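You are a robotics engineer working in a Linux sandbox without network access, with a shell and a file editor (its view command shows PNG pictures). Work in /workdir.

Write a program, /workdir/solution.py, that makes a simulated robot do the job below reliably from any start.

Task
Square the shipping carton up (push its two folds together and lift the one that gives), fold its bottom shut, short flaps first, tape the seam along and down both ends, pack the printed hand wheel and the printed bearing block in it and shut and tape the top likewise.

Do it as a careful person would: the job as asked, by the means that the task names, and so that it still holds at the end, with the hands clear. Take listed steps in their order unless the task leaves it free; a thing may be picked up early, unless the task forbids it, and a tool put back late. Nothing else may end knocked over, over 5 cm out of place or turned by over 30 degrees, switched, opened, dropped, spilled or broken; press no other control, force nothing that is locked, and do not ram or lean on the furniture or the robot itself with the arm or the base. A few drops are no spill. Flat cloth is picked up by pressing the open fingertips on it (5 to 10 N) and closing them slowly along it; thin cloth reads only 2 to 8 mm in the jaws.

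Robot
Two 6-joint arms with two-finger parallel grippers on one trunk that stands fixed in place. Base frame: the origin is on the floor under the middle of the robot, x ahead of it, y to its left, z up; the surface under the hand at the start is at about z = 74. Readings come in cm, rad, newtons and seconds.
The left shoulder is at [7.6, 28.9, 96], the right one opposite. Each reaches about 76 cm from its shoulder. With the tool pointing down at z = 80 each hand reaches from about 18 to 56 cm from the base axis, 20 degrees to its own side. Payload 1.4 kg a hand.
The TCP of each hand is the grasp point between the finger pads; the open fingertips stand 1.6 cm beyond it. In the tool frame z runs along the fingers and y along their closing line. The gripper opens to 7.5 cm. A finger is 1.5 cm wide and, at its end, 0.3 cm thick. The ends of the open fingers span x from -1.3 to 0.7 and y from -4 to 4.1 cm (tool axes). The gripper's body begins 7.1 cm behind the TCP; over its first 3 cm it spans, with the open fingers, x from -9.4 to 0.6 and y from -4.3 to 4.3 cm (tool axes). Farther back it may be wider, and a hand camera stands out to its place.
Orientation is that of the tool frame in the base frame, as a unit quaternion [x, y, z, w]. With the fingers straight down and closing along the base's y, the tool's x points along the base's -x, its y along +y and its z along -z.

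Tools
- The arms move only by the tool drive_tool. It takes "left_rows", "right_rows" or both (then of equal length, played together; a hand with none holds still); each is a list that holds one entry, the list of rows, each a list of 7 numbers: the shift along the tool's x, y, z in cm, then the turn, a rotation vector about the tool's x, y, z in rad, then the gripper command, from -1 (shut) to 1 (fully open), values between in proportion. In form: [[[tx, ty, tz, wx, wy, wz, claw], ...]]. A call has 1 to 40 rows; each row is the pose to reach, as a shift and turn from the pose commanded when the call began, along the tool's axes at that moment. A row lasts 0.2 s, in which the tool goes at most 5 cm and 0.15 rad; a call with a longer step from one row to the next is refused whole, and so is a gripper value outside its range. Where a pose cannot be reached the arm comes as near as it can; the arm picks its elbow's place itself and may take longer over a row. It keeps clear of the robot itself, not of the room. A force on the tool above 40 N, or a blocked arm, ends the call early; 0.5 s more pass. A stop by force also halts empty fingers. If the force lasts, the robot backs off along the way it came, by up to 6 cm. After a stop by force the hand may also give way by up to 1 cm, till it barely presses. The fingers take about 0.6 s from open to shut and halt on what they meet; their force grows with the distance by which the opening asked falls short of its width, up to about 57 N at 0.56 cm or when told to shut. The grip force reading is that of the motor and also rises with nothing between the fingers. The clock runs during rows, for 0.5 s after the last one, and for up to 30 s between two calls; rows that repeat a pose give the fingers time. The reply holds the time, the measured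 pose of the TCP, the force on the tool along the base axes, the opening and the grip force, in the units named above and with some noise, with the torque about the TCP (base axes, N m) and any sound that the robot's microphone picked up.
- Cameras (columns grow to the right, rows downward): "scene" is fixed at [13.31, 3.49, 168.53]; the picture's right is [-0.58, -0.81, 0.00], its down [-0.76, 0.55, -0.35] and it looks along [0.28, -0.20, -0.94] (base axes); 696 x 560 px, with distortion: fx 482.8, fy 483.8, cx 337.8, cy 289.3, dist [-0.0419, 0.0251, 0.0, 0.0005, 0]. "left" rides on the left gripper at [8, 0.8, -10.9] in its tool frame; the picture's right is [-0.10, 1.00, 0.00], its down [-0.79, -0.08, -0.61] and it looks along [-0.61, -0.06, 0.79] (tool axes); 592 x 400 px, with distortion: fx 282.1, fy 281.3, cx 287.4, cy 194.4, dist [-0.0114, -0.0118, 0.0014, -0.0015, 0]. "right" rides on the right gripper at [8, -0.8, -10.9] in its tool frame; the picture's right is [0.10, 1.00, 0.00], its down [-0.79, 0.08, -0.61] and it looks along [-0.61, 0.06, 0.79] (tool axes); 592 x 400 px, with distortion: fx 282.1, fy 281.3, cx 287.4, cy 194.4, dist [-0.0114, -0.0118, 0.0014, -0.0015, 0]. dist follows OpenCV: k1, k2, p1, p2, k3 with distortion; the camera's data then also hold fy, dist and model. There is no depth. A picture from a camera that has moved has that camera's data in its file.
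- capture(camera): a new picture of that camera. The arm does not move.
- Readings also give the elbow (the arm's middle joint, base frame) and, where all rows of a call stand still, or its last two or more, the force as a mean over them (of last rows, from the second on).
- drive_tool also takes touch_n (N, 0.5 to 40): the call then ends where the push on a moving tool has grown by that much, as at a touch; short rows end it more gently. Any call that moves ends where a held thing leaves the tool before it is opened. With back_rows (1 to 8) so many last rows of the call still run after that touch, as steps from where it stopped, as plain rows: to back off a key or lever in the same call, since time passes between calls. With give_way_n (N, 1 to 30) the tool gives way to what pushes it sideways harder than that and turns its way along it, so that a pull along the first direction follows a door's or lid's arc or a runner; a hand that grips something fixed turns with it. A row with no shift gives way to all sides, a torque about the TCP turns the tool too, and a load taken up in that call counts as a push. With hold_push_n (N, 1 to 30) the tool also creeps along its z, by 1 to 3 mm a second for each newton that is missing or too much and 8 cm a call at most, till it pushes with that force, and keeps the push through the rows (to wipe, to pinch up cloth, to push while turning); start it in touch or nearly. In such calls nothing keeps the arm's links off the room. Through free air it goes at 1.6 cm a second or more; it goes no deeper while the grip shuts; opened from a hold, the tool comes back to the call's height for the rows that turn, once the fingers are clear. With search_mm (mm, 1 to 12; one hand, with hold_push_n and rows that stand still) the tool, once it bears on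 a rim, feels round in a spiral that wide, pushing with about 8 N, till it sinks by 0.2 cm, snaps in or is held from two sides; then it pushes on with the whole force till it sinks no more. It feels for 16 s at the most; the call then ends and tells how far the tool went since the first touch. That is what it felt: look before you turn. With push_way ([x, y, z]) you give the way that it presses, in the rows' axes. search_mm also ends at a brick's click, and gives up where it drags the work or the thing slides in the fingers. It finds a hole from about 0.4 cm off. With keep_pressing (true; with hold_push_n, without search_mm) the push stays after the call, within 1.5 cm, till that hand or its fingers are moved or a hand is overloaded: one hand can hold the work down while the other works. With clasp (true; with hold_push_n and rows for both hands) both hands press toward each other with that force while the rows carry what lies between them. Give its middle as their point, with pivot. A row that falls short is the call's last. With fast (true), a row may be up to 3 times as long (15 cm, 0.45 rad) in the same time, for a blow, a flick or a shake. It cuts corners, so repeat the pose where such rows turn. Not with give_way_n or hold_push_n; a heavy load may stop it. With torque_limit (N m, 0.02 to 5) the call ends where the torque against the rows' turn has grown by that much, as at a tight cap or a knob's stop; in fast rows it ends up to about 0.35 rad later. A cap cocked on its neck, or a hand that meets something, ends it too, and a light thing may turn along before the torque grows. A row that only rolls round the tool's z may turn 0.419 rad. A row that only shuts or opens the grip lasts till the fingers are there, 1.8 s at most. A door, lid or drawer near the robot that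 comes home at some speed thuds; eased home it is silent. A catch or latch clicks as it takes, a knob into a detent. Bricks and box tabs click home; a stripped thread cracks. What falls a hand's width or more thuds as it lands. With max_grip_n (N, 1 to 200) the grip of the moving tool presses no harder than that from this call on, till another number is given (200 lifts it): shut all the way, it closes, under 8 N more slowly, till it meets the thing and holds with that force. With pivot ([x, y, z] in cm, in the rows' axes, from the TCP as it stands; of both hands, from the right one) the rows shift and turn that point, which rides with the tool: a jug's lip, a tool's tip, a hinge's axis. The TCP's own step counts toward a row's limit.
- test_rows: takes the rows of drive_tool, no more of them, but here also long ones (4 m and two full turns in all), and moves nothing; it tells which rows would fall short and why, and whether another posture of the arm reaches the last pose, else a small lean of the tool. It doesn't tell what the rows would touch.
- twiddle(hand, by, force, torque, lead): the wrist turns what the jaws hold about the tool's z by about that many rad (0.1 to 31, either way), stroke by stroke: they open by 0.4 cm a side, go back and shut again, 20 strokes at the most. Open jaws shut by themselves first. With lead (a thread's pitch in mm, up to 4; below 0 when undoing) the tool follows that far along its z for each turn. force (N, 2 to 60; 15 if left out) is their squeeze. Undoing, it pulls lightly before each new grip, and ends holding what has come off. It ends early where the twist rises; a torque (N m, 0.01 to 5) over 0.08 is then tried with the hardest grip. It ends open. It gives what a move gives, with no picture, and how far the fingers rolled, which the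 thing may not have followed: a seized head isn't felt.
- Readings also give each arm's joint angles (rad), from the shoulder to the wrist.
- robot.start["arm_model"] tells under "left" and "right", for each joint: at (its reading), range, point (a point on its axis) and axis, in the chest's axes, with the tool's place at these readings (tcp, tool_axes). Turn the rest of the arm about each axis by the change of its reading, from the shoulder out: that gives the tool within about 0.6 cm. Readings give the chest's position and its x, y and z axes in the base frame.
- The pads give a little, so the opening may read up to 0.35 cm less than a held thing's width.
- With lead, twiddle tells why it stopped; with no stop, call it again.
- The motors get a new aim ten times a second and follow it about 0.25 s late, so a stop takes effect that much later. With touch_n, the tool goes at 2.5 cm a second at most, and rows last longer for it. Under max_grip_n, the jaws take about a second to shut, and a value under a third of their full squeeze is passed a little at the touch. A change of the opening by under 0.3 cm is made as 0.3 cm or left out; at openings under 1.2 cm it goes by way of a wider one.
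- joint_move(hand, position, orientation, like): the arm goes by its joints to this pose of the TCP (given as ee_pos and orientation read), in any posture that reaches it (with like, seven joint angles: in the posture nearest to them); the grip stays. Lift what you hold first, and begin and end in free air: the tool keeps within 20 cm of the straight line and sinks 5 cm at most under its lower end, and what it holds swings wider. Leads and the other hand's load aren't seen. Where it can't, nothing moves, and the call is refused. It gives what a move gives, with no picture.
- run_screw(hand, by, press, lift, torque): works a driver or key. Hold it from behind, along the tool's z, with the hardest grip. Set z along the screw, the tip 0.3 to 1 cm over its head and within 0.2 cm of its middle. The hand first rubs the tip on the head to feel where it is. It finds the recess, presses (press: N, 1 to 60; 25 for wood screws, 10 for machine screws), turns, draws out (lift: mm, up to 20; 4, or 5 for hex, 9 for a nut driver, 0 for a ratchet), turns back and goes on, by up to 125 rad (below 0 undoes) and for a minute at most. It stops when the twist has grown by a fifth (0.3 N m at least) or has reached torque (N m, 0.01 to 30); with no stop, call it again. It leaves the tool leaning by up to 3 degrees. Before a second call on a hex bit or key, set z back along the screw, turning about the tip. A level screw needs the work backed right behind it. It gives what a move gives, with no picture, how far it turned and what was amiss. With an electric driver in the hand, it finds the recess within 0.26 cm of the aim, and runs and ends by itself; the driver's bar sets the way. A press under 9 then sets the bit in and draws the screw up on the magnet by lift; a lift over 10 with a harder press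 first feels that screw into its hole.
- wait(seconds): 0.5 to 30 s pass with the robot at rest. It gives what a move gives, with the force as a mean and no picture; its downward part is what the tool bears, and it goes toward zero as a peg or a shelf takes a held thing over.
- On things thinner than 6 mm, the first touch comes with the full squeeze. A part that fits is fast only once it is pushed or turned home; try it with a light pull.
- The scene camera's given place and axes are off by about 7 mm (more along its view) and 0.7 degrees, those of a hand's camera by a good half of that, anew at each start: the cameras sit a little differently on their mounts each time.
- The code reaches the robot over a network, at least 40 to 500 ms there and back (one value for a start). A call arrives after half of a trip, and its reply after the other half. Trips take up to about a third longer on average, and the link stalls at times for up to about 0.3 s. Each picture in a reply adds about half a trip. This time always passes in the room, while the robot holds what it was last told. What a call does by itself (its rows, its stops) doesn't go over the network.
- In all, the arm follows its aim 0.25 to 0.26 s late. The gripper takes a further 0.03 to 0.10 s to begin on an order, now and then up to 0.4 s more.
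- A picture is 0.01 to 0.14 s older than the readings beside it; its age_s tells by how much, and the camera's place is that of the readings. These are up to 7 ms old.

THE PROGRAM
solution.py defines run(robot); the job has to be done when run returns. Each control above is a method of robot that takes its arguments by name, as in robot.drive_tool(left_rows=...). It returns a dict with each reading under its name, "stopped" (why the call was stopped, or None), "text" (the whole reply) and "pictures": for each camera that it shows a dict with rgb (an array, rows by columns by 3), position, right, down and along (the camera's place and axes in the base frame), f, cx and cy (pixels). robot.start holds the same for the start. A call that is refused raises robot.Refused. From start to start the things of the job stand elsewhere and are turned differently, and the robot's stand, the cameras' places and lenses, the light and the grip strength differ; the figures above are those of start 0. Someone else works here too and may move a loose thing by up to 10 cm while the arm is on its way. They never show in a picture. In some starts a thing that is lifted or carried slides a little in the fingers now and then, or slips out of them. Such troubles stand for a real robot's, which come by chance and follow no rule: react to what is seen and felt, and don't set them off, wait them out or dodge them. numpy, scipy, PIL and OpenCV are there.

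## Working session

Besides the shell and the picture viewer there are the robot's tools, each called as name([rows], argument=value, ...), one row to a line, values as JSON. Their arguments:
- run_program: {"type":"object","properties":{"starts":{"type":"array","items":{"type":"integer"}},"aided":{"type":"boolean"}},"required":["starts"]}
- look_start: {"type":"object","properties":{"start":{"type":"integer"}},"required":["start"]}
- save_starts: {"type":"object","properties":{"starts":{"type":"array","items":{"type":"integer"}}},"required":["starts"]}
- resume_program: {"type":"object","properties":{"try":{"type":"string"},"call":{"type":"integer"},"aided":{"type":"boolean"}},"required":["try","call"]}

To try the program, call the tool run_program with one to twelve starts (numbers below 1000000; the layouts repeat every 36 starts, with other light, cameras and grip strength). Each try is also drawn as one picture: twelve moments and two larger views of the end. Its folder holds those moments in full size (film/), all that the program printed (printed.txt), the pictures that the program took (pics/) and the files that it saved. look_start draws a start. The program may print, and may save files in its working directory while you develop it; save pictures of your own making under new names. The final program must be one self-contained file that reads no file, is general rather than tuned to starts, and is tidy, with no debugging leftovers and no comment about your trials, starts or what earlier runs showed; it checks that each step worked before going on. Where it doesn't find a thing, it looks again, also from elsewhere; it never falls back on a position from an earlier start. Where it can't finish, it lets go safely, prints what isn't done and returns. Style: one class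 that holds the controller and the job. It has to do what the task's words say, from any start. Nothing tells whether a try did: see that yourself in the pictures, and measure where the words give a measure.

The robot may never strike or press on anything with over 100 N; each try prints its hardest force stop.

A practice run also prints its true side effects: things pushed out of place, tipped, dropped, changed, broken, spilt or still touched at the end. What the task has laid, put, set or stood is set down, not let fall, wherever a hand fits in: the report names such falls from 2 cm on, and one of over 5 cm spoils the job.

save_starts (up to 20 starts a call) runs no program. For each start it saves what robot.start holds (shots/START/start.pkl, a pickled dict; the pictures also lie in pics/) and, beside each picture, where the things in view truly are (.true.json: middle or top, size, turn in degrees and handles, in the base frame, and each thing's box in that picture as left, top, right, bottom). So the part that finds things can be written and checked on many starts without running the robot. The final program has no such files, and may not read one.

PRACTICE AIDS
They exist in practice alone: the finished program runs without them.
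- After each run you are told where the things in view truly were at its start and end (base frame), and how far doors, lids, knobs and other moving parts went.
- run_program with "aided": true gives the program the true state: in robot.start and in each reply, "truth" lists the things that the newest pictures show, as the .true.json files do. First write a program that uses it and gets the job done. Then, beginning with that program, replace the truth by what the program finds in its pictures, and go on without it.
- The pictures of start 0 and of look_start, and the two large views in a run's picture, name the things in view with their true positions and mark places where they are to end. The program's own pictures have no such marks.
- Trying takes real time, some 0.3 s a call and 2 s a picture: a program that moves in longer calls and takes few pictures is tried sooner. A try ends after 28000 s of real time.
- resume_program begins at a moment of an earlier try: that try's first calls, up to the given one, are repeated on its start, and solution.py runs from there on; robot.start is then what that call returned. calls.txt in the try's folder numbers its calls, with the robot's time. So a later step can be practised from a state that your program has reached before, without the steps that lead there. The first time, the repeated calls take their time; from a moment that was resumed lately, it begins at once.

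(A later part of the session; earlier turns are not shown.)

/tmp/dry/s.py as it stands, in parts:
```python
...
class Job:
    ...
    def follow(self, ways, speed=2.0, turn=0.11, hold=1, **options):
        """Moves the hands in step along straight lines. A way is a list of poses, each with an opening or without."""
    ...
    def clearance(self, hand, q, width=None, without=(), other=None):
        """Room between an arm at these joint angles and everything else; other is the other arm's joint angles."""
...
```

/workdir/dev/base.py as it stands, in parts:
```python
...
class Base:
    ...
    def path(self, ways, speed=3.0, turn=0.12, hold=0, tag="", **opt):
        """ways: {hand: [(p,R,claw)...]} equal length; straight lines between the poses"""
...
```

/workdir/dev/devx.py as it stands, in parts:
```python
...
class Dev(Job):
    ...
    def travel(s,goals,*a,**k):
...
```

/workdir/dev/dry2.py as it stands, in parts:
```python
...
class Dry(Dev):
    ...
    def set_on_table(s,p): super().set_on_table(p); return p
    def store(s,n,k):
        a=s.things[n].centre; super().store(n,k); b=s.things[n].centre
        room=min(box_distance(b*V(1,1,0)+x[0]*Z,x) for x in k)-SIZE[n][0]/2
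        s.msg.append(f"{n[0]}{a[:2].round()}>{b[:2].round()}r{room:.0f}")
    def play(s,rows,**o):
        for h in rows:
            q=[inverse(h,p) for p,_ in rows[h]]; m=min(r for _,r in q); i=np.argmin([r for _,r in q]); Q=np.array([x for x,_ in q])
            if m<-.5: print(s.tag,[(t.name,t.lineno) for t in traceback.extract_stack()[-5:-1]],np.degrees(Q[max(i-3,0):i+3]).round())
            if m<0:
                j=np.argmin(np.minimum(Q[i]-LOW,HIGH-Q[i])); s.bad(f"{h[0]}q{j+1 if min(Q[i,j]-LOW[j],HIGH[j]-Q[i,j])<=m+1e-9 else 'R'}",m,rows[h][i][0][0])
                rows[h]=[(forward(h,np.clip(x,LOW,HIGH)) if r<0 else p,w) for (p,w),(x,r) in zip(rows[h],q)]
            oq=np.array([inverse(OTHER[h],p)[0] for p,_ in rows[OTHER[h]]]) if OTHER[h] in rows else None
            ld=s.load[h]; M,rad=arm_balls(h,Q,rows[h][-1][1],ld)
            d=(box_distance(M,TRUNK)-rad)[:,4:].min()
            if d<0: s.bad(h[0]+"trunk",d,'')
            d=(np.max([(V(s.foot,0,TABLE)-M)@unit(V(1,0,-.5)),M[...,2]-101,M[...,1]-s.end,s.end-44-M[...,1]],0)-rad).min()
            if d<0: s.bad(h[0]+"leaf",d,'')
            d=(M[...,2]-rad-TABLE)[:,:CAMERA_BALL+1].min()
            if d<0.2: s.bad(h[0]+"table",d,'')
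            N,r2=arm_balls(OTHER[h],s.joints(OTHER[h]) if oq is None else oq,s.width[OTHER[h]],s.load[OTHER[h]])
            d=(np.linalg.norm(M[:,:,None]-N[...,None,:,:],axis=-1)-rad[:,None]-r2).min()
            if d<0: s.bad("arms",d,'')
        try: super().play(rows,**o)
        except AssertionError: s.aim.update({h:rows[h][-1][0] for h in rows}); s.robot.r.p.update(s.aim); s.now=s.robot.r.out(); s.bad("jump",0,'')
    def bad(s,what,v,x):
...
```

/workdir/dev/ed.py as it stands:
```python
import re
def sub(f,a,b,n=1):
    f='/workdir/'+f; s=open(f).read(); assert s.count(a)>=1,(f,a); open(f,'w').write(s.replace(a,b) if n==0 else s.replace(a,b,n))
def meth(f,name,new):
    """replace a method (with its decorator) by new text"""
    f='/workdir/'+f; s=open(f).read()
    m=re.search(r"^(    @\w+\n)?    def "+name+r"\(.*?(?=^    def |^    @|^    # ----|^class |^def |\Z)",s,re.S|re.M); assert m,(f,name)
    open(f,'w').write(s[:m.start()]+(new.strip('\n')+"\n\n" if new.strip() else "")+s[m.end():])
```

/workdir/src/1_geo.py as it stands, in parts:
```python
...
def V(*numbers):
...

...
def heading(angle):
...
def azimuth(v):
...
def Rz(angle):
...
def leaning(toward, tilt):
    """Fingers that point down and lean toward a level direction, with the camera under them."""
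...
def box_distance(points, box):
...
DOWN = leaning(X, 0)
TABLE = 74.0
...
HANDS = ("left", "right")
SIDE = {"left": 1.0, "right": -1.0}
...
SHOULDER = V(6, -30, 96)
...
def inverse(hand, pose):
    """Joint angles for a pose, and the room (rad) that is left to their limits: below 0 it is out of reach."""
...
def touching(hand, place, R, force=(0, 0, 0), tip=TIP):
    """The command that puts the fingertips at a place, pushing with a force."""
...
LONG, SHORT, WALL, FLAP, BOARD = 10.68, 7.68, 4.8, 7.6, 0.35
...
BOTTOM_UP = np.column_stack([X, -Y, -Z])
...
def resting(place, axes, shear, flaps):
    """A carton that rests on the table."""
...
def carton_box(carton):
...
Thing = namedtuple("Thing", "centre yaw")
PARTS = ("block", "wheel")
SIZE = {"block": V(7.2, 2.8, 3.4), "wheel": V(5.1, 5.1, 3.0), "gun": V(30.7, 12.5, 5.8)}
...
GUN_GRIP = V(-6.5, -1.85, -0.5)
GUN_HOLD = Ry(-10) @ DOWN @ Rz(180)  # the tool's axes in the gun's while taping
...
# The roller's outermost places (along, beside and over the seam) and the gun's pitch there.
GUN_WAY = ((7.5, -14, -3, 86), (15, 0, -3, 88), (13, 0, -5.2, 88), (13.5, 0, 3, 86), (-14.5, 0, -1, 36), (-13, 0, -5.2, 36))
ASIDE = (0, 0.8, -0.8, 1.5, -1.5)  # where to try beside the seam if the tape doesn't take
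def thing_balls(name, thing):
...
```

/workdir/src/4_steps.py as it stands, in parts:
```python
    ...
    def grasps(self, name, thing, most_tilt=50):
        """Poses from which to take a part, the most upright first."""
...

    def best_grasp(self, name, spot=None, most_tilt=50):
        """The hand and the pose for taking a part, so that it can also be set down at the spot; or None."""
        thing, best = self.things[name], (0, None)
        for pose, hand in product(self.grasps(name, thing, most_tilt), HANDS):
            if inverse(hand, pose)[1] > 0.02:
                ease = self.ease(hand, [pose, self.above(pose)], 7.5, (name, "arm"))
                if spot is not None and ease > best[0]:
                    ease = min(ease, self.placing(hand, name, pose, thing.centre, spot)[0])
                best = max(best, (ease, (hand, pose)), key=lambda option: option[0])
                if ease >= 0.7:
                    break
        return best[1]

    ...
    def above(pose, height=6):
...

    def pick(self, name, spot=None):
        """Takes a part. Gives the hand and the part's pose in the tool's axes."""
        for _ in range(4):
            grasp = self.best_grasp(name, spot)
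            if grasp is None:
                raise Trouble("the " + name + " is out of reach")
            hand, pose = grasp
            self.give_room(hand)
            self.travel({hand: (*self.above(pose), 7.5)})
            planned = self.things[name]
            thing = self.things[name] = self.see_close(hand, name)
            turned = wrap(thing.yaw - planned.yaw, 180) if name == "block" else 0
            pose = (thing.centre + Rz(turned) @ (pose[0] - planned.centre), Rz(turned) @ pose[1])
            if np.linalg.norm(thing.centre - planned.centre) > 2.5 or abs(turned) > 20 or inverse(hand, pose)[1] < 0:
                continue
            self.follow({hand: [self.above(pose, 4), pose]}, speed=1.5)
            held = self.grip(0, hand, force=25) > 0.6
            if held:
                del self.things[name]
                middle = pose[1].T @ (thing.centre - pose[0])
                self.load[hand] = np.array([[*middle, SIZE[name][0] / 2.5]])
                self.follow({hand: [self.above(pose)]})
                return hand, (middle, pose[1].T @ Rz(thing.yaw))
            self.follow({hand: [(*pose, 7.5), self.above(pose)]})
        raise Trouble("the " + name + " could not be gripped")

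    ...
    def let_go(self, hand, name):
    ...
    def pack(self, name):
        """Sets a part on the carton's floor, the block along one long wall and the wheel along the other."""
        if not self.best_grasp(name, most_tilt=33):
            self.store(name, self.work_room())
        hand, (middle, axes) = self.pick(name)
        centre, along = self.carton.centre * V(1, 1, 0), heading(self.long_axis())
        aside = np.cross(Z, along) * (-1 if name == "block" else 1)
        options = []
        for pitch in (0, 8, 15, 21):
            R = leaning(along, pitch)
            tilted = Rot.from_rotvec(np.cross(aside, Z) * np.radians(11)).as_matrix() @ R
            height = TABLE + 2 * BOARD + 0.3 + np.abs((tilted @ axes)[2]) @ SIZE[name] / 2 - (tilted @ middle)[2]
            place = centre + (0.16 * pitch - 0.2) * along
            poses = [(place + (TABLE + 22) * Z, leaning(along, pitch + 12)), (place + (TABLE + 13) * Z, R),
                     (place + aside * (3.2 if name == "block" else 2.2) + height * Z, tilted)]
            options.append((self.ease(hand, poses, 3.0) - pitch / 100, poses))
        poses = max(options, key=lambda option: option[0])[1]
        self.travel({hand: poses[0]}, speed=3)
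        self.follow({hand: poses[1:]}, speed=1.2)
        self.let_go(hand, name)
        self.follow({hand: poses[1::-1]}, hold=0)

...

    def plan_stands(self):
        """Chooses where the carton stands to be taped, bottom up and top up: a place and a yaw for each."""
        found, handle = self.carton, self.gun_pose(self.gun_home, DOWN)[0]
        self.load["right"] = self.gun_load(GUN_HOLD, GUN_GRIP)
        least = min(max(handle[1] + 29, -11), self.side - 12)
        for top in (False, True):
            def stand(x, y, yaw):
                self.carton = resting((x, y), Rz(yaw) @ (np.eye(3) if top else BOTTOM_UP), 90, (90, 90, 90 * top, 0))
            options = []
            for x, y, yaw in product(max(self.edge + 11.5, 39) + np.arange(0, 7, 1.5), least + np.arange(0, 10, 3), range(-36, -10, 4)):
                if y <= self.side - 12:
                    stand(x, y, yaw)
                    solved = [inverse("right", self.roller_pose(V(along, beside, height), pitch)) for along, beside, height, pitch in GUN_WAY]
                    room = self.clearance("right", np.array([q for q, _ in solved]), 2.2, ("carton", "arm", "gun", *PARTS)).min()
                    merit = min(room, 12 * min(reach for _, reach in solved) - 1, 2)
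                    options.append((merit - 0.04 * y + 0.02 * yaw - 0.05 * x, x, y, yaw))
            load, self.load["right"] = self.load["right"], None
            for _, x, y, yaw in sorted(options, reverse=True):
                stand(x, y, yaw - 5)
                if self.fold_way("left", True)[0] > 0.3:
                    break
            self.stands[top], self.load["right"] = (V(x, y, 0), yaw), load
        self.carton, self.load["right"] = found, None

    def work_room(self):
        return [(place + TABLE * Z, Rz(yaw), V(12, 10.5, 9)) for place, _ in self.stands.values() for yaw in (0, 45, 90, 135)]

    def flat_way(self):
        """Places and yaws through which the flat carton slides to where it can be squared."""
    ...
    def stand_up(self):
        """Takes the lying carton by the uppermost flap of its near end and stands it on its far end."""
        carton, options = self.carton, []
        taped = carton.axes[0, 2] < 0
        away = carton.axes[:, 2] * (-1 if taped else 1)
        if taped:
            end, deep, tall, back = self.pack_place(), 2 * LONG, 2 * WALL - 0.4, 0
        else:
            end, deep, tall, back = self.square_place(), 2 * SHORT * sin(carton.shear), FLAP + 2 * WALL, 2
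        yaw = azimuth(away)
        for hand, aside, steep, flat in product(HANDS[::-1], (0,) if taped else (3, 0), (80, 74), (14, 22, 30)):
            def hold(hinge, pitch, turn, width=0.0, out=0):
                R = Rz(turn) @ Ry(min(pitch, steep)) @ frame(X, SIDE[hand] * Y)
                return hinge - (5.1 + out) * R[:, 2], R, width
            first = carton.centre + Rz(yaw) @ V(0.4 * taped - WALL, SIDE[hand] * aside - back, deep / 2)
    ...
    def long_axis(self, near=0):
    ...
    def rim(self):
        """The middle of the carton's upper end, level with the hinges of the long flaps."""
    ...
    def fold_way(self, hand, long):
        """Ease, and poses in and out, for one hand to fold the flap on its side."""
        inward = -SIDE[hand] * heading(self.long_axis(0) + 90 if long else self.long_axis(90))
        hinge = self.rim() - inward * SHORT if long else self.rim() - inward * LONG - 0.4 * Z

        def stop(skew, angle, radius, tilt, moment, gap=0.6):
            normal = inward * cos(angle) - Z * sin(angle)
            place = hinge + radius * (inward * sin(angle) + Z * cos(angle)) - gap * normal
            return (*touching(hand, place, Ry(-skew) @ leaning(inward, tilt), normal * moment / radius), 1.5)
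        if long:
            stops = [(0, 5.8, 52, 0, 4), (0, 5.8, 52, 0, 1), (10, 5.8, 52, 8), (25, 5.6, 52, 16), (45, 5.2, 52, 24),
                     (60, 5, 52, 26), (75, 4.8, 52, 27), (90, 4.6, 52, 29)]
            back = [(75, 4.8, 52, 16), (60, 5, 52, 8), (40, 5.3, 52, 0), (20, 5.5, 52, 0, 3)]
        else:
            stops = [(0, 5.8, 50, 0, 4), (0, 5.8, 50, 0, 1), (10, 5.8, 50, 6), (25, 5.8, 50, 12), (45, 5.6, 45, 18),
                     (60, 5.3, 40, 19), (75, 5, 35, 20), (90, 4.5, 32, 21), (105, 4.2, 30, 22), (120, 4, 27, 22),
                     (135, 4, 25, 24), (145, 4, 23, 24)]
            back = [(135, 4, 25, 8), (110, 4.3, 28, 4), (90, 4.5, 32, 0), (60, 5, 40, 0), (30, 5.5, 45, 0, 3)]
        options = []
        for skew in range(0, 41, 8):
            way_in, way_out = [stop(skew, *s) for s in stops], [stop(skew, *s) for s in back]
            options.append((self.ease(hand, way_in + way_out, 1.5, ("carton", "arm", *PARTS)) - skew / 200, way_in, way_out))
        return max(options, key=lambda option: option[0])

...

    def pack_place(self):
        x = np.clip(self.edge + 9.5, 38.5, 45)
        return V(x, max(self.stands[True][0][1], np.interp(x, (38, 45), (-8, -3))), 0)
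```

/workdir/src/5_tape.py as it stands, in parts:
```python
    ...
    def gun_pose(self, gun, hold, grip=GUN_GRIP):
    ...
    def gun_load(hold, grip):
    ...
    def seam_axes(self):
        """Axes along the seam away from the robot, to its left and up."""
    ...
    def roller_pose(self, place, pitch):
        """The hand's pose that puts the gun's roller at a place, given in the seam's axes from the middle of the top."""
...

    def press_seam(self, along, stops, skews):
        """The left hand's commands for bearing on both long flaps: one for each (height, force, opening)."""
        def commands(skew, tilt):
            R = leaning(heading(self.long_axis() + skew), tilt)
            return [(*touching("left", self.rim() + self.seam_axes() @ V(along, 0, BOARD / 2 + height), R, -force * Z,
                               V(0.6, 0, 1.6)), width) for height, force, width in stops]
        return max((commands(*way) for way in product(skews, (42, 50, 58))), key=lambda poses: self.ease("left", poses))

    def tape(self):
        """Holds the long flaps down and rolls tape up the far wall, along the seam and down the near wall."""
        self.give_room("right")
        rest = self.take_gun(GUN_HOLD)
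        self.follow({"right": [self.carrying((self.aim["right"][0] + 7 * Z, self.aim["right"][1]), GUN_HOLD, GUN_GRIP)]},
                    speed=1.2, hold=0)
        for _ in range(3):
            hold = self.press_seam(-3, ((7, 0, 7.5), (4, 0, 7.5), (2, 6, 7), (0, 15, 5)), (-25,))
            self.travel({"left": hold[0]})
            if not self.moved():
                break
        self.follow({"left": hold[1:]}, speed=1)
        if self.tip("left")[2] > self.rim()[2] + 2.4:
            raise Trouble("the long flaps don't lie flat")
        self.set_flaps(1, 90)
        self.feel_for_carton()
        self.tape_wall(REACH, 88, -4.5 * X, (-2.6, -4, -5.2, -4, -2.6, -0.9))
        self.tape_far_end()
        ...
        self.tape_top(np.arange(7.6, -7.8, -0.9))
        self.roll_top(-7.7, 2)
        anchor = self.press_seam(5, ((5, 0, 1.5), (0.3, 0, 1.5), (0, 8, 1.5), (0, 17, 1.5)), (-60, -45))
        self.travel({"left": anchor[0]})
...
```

```bash
cd /workdir && python3 - <<'E'
import sys; sys.path.insert(0,'dev')
from ed import *
f='src/4_steps.py'
meth(f,'plan_stands','''
    def plan_stands(self):
        """Chooses where the carton stands to be taped, bottom up and top up: a place and a yaw for each."""
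        found, things, self.things = self.carton, self.things, {}
        self.load["right"] = self.gun_load(GUN_HOLD, GUN_GRIP)
        least = min(max(self.gun_pose(self.gun_home, DOWN)[0][1] + 29, -15), self.side - 12)
        for top in (False, True):
            def stand(x, y, yaw):
                self.carton = resting((x, y), Rz(yaw) @ (np.eye(3) if top else BOTTOM_UP), 90, (90, 90, 90 * top, 0))
            options, best = [], (-99, None)
            for x, y, yaw in product(max(self.edge + 11.5, 39) + np.arange(0, 7, 1.5),
                                     np.arange(least, min(least + 14, self.side - 11), 2), range(-40, -10, 3)):
                stand(x, y, yaw)
                q, reach = self.gun_joints(FAR_WAY + NEAR_WAY)
                room = self.clearance("right", q, 2.2, ("carton", "arm")).min()
                options.append((min(room, 12 * reach - 1, 1.5) - (0.01 if top else 0.1) * y + 0.02 * yaw - 0.05 * x, x, y, yaw))
            for merit, x, y, yaw in sorted(options, reverse=True):
                if merit > best[0]:
                    stand(x, y, yaw)
                    ease = min(self.flap_press()[0], self.anchor_press()[0])
                    stand(x, y, yaw - 5)
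                    ease = min(ease, self.fold_way("left", True)[0] + 0.5) if merit + 2 * ease - 2 > best[0] else ease
                    best = max(best, (merit + 2 * ease - 2, (V(x, y, 0), yaw)), key=lambda option: option[0])
            self.stands[top] = best[1]
        self.carton, self.things, self.load["right"] = found, things, None
''')
meth(f,'work_room','''
    def work_room(self):
        return [(self.stands[False][0] + TABLE * Z, Rz(yaw), V(12, 10.5, 9)) for yaw in (0, 45, 90, 135)]
''')
sub(f,'''self.ease(hand, way_in + way_out, 1.5, ("carton", "arm", *PARTS))''','''self.ease(hand, way_in + way_out, 1.5)''')
meth(f,'pack_place','''
    def pack_place(self):
        nearest = min([self.things[name].centre[1] for name in PARTS if name in self.things], default=99)
        return V(np.clip(self.edge + 10.5, 39.5, 45), np.clip(nearest - 17, self.stands[False][0][1] - 3, -5), 0)
''')
meth(f,'best_grasp','''
    def best_grasp(self, name, then, most_tilt=50):
        """The hand and the pose for taking a part, such that then(hand, grip) finds a way on; or None."""
        thing, best = self.things[name], (0, None)
        for pose, hand in product(self.grasps(name, thing, most_tilt), HANDS):
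            if inverse(hand, pose)[1] > 0.02:
                ease = self.ease(hand, [pose, self.above(pose)], 7.5, (name, "arm"))
                if ease > best[0]:
                    ease = min(ease, then(hand, self.in_hand(thing, pose))[0])
                best = max(best, (ease, (hand, pose)), key=lambda option: option[0])
                if ease >= 0.7:
                    break
        return best[1]

    @staticmethod
    def in_hand(thing, pose):
        """A thing's middle and axes in the tool's axes."""
        return pose[1].T @ (thing.centre - pose[0]), pose[1].T @ Rz(thing.yaw)
''')
meth(f,'placing','''
    def placing(self, hand, name, grip, spot):
        """Ease and pose for setting a part down at a spot."""
        middle, axes = grip
        radial = azimuth(spot - SHOULDER * V(1, -SIDE[hand], 1)) - azimuth(axes[1]) + 90
        options = []
        for off in (0, -25, 25, -50, 50):
            R = Rz(radial + off) @ axes.T
            down = (spot + 0.2 * Z - R @ middle, R)
            options.append((self.ease(hand, [down, self.above(down)], 7, (name, "arm")) - abs(off) / 500, down))
        return max(options, key=lambda option: option[0])
''')
sub(f,'''    def pick(self, name, spot=None):
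        """Takes a part. Gives the hand and the part's pose in the tool's axes."""
        for _ in range(4):
            grasp = self.best_grasp(name, spot)''','''    def pick(self, name, then, most_tilt=50):
        """Takes a part. Gives the hand and how it holds the part."""
        for _ in range(4):
            grasp = self.best_grasp(name, then, most_tilt)''')
sub(f,'''                middle = pose[1].T @ (thing.centre - pose[0])
                self.load[hand] = np.array([[*middle, SIZE[name][0] / 2.5]])
                self.follow({hand: [self.above(pose)]})
                return hand, (middle, pose[1].T @ Rz(thing.yaw))''','''                self.load[hand] = np.array([[*self.in_hand(thing, pose)[0], 1.2]])
                self.follow({hand: [self.above(pose)]})
                return hand, self.in_hand(thing, pose)''')
meth(f,'store','''
    def store(self, name, keep_out, hands=("left",)):
        """Moves a part to a free place outside these boxes, near to these hands."""
        spots = np.array([(x, y, TABLE + SIZE[name][2] / 2) for x in np.arange(self.edge + 3.5, 62, 1)
                          for y in np.arange(self.side - 3.5, -35, -1) if x < self.foot - 4 or y > self.end + 6])
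        room = np.min([box_distance(spots * V(1, 1, 0) + box[0] * Z, box) - SIZE[name][0] / 2
                       for box in keep_out + [carton_box(self.carton)]], 0)
        for ball in np.vstack([thing_balls(other, thing) for other, thing in self.things.items() if other != name]):
            room = np.minimum(room, np.linalg.norm(spots - ball[:3], axis=1) - ball[3] - 5)
        far = sum(np.maximum(np.hypot(spots[:, 0] - 6, spots[:, 1] - 30 * SIDE[hand]) - 50, 0) for hand in hands)
        brink = np.maximum(5.5 - np.minimum(spots[:, 0] - self.edge, self.side - spots[:, 1]), 0)
        way = np.linalg.norm(spots - self.things[name].centre, axis=1)
        merit = np.minimum(room, 2) - 0.25 * (far + np.maximum(29 - spots[:, 0], 0)) - 0.3 * brink - 0.01 * way
        spot = spots[np.argmax(merit)]
        hand, grip = self.pick(name, lambda hand, grip: self.placing(hand, name, grip, spot))
        load, self.load[hand] = self.load[hand], None
        pose = self.placing(hand, name, grip, spot)[1]
        self.load[hand] = load
        self.travel({hand: self.above(pose)}, speed=3)
        self.follow({hand: [pose]}, speed=1.2)
        self.let_go(hand, name)
        self.things[name] = Thing(spot, azimuth(pose[1] @ grip[1][:, 0]))
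        self.follow({hand: [self.above(pose)]}, hold=0)
''')
meth(f,'pack','''
    def packing(self, hand, name, grip):
        """Ease and poses for setting a part on the carton's floor: the block along one long wall, the wheel along the other."""
        middle, axes = grip
        centre, along = self.carton.centre * V(1, 1, 0), heading(self.long_axis())
        aside = np.cross(Z, along) * (-1 if name == "block" else 1)
        options = []
        for pitch in (0, 8, 15, 20):
            R = leaning(along, pitch)
            tilted = Rot.from_rotvec(np.cross(aside, Z) * np.radians(11)).as_matrix() @ R
            height = TABLE + 2 * BOARD + 0.3 + np.abs((tilted @ axes)[2]) @ SIZE[name] / 2 - (tilted @ middle)[2]
            place = centre + (0.19 * pitch - 0.2) * along
            poses = [(place + (TABLE + 22) * Z, leaning(along, pitch + 12)), (place + (TABLE + 13) * Z, R),
                     (place + aside * (3.2 if name == "block" else 2.2) + height * Z, tilted)]
            level = np.degrees(np.arccos(min((R @ axes)[2, 2], 1)))
            options.append((self.ease(hand, poses, 3.0, ("carton", "arm", name)) - pitch / 200 - level / 150, poses))
        return max(options, key=lambda option: option[0])

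    def pack(self, name):
        def then(hand, grip):
            return self.packing(hand, name, grip)
        if not self.best_grasp(name, then, 33):
            centre, axes, half = carton_box(self.carton)
            self.store(name, [(centre, axes, half + 2)], HANDS)
        hand, grip = self.pick(name, then, 33)
        poses = then(hand, grip)[1]
        self.travel({hand: poses[0]}, speed=3)
        self.follow({hand: poses[1:]}, speed=1.2)
        self.let_go(hand, name)
        self.follow({hand: poses[1::-1]}, hold=0)
''')
f='src/5_tape.py'
meth(f,'press_seam','''
    def gun_joints(self, way):
        """The right arm's joint angles along a way of the roller, and the least room to their limits."""
        solved = [inverse("right", self.roller_pose(V(*place), pitch)) for *place, pitch in way]
        return np.array([q for q, _ in solved]), min(reach for _, reach in solved)

    def press_seam(self, along, stops, skews, way):
        """Ease and commands, one for each (height, force, opening), for the left hand to bear on both long flaps
        while the gun goes its way."""
        right, options = self.gun_joints(way)[0], []
        for skew, tilt in product(skews, (42, 50, 58)):
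            R = leaning(heading(self.long_axis() + skew), tilt)
            poses = [(*touching("left", self.rim() + self.seam_axes() @ V(along, 0, BOARD / 2 + height), R, -force * Z,
                                V(0.6, 0, 1.6)), width) for height, force, width in stops]
            left = np.tile(inverse("left", poses[-1])[0], (len(way), 1))
            room = self.clearance("left", left, stops[-1][2], ("carton",), right).min()
            options.append((min(self.ease("left", poses), room / 2 + 0.5) + room / 1000, poses))
        return max(options, key=lambda option: option[0])

    def flap_press(self):
        return self.press_seam(-3, ((7, 0, 7.5), (4, 0, 7.5), (2, 6, 7), (0, 15, 5)), (-25,), FAR_WAY)

    def anchor_press(self):
        return self.press_seam(5, ((5, 0, 1.5), (0.3, 0, 1.5), (0, 8, 1.5), (0, 17, 1.5)), (-75, -60, -45), NEAR_WAY)
''')
sub(f,"self.press_seam(-3, ((7, 0, 7.5), (4, 0, 7.5), (2, 6, 7), (0, 15, 5)), (-25,))\n            self.travel","self.flap_press()[1]\n            self.travel")
sub(f,"anchor = self.press_seam(5, ((5, 0, 1.5), (0.3, 0, 1.5), (0, 8, 1.5), (0, 17, 1.5)), (-60, -45))","anchor = self.anchor_press()[1]")
sub('src/1_geo.py','''GUN_WAY = ((7.5, -14, -3, 86), (15, 0, -3, 88), (13, 0, -5.2, 88), (13.5, 0, 3, 86), (-14.5, 0, -1, 36), (-13, 0, -5.2, 36))''',
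'''FAR_WAY = ((7.5, -14, -3, 86), (15, 0, -3, 88), (13, 0, -5.2, 88), (13.5, 0, 3, 86), (7.6, 0, 1.2, 82))
NEAR_WAY = ((-7.7, 0, 1.2, 48), (-14.5, 0, -1, 36), (-13, 0, -5.2, 36))''')
sub('dev/dry2.py','def store(s,n,k):','def store(s,n,k,*h):'); sub('dev/dry2.py','super().store(n,k)','super().store(n,k,*h)')
sub('dev/dry2.py','''            if d<0: s.bad("arms",d,'')''','''            if d<(-1.3 if s.tag=="tip over" else 0): s.bad("arms",d,'')''')
E
time python3 dev/dry2.py 2>&1 | cut -c1-330 | sed 's/DONE 22 [0-9]* t [0-9]*//; s/\. /,/g; s/\.\]/]/g; s/  */ /g'
```

```text
0 w[34, 3]>[34, 8]r2 b[46, 3]>[49, 9]r2 st 42,-9,-25 44,-5,-16 real 6 20tape:rleaf=-0.43
1 b[39, 0]>[49, 9]r2 st 42,-9,-25 40,-3,-13 real 5 20tape:rleaf=-0.62
2 b[36,21]>[32,23]r2 st 42,-8,-25 39,-8,-25 real 5 20tape:rtrunk=-0.12
3 b[42, 3]>[58, 6]r2 w[31, 0]>[30, 6]r1 st 42,-9,-25 45,-5,-19 real 5 
4 w[36,18]>[33,18]r2 b[45,17]>[52,20]r2 st 42,-8,-25 44,-8,-19 real 6 20tape:rleaf=-0.39
5 w[30, 2]>[28, 6]r2 b[54,-5]>[50, 8]r1 st 42,-9,-25 44,-5,-16 real 5 20tape:rleaf=-0.43
6 w[46, 1]>[48, 8]r2 b[37,-2]>[34, 8]r1 st 41,-9,-25 47,-3,-19 real 5 
7 b[48, 9]>[51,12]r2 st 42,-9,-25 40,-3,-13 real 5 14pack w:ltrunk=-0.19
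8 b[44, 4]>[36,11]r2 st 42,-9,-25 48,-3,-19 real 5 
9 b[46,10]>[52,12]r2 w[36, 9]>[33,11]r2 st 42,-9,-25 45,-3,-16 real 5 
10 b[43,11]>[38,11]r2 w[59, 1]>[52,10]r2 st 44,-7,-19 48,-3,-19 real 6 
11 w[44, 3]>[40, 7]r-1 b[67, 3]>[50, 6]r2 st 46,-7,-19 47,-3,-19 real 5 
12 st 42,-9,-25 48,-3,-19 real 5 
13 b[54, 8]>[52,13]r3 st 42,-9,-25 45,-5,-19 real 5 
14 st 42,-9,-25 40,-3,-13 real 5 20tape:rleaf=-0.53
15 st 42,-9,-25 44,-3,-13 real 5 20tape:rleaf=-0.04
16 b[32, 2]>[28, 7]r1 st 42,-9,-25 45,-3,-16 real 5 
17 w[38, 2]>[29, 6]r1 b[54, 0]>[58, 6]r2 st 42,-9,-25 45,-9,-25 real 5 
18 st 42,-9,-25 44,-3,-13 real 5 
19 w[46, 7]>[50, 8]r2 b[32,-2]>[30, 8]r2 st 42,-9,-25 45,-3,-16 real 5 
20 b[36, 4]>[62, 3]r3 w[ 49,-10]>[30, 5]r-0 b[62, 3]>[42, 3]r2 st 42,-9,-25 45,-3,-16 real 5 
21 b[55,13]>[54,18]r3 w[32, 1]>[30,18]r2 st 42,-9,-25 45,-3,-16 real 5 
22 b[64, 9]>[46, 8]r2 st 47,-11,-25 47,-3,-19 real 6 5square:lqR=-0.01
23 st 42,-9,-25 45,-5,-19 real 5 
24 b[68,-1]>[40, 6]r2 st 45,-7,-19 47,-3,-19 real 6 
25 w[38, 5]>[36, 9]r2 b[63,-6]>[45, 4]r2 st 42,-9,-25 48,-3,-19 real 5 
26 b[47,-2]>[57, 6]r2 w[34,-6]>[29, 6]r1 st 42,-9,-25 45,-7,-22 real 5 
27 w[33, 9]>[33,13]r2 st 42,-9,-25 44,-3,-13 real 5 
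28 b[41,10]>[32,12]r2 w[65, 8]>[41, 6]r2 st 42,-9,-25 45,-3,-16 real 5 
29 b[43,17]>[43,21]r2 st 42,-9,-25 45,-3,-16 real 5 
30 b[41, 3]>[36,10]r2 st 42,-9,-25 47,-3,-19 real 5 
31 b[48, 8]>[52,14]r2 st 42,-9,-25 44,-3,-13 real 5 20tape:rleaf=-0.31
32 w[37, 5]>[33, 8]r2 st 42,-9,-25 45,-3,-16 real 5 
33 st 40,-9,-25 39,-11,-25 real 5 20tape:rleaf=-0.40 20tape:rtrunk=-0.18
34 w[37, 2]>[34, 8]r2 b[55,-5]>[50, 8]r1 st 41,-9,-25 47,-3,-19 real 5 
35 w[50, 3]>[52, 8]r3 b[43, 2]>[34, 9]r2 st 42,-9,-25 48,-3,-19 real 5 
real	1m30.959s
user	2m59.040s
sys	0m0.891s
```

```bash
cd /workdir && sed -i 's/np.arange(least, min(least + 14, self.side - 11), 2)/np.arange(least, min(6, self.side - 11), 2)/; s/min(room, 12 \* reach - 1, 1.5)/min(room, 12 * reach - 1, 2)/' src/4_steps.py && python3 dev/dry2.py 0 1 14 33 2 7| cut -c1-200 && python3 dev/build.py
```

```text
0 w[34.  3.]>[34. 10.]r2 b[46.  3.]>[49. 11.]r2 st 42,-7,-25 44,-5,-16 DONE 22 305 t 752 real 6 20tape:rleaf=-0.43
1 w[37.  8.]>[35. 10.]r3 b[39.  0.]>[49. 11.]r2 st 42,-7,-25 40,-3,-13 DONE 22 307 t 758 real 5 20tape:rleaf=-0.62
14  st 42,-7,-25 40,-3,-13 DONE 22 292 t 738 real 5 20tape:rleaf=-0.53
33  st 42,-13,-37 39,-11,-25 DONE 22 291 t 721 real 5 20tape:rleaf=-0.40 20tape:rtrunk=-0.18
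2 b[36. 21.]>[32. 23.]r2 st 42,-8,-25 39,-8,-25 DONE 22 298 t 762 real 5 20tape:rtrunk=-0.12
7 b[48.  9.]>[51. 12.]r2 st 42,-7,-25 40,-3,-13 DONE 22 299 t 755 real 5 14pack w:ltrunk=-0.19
```

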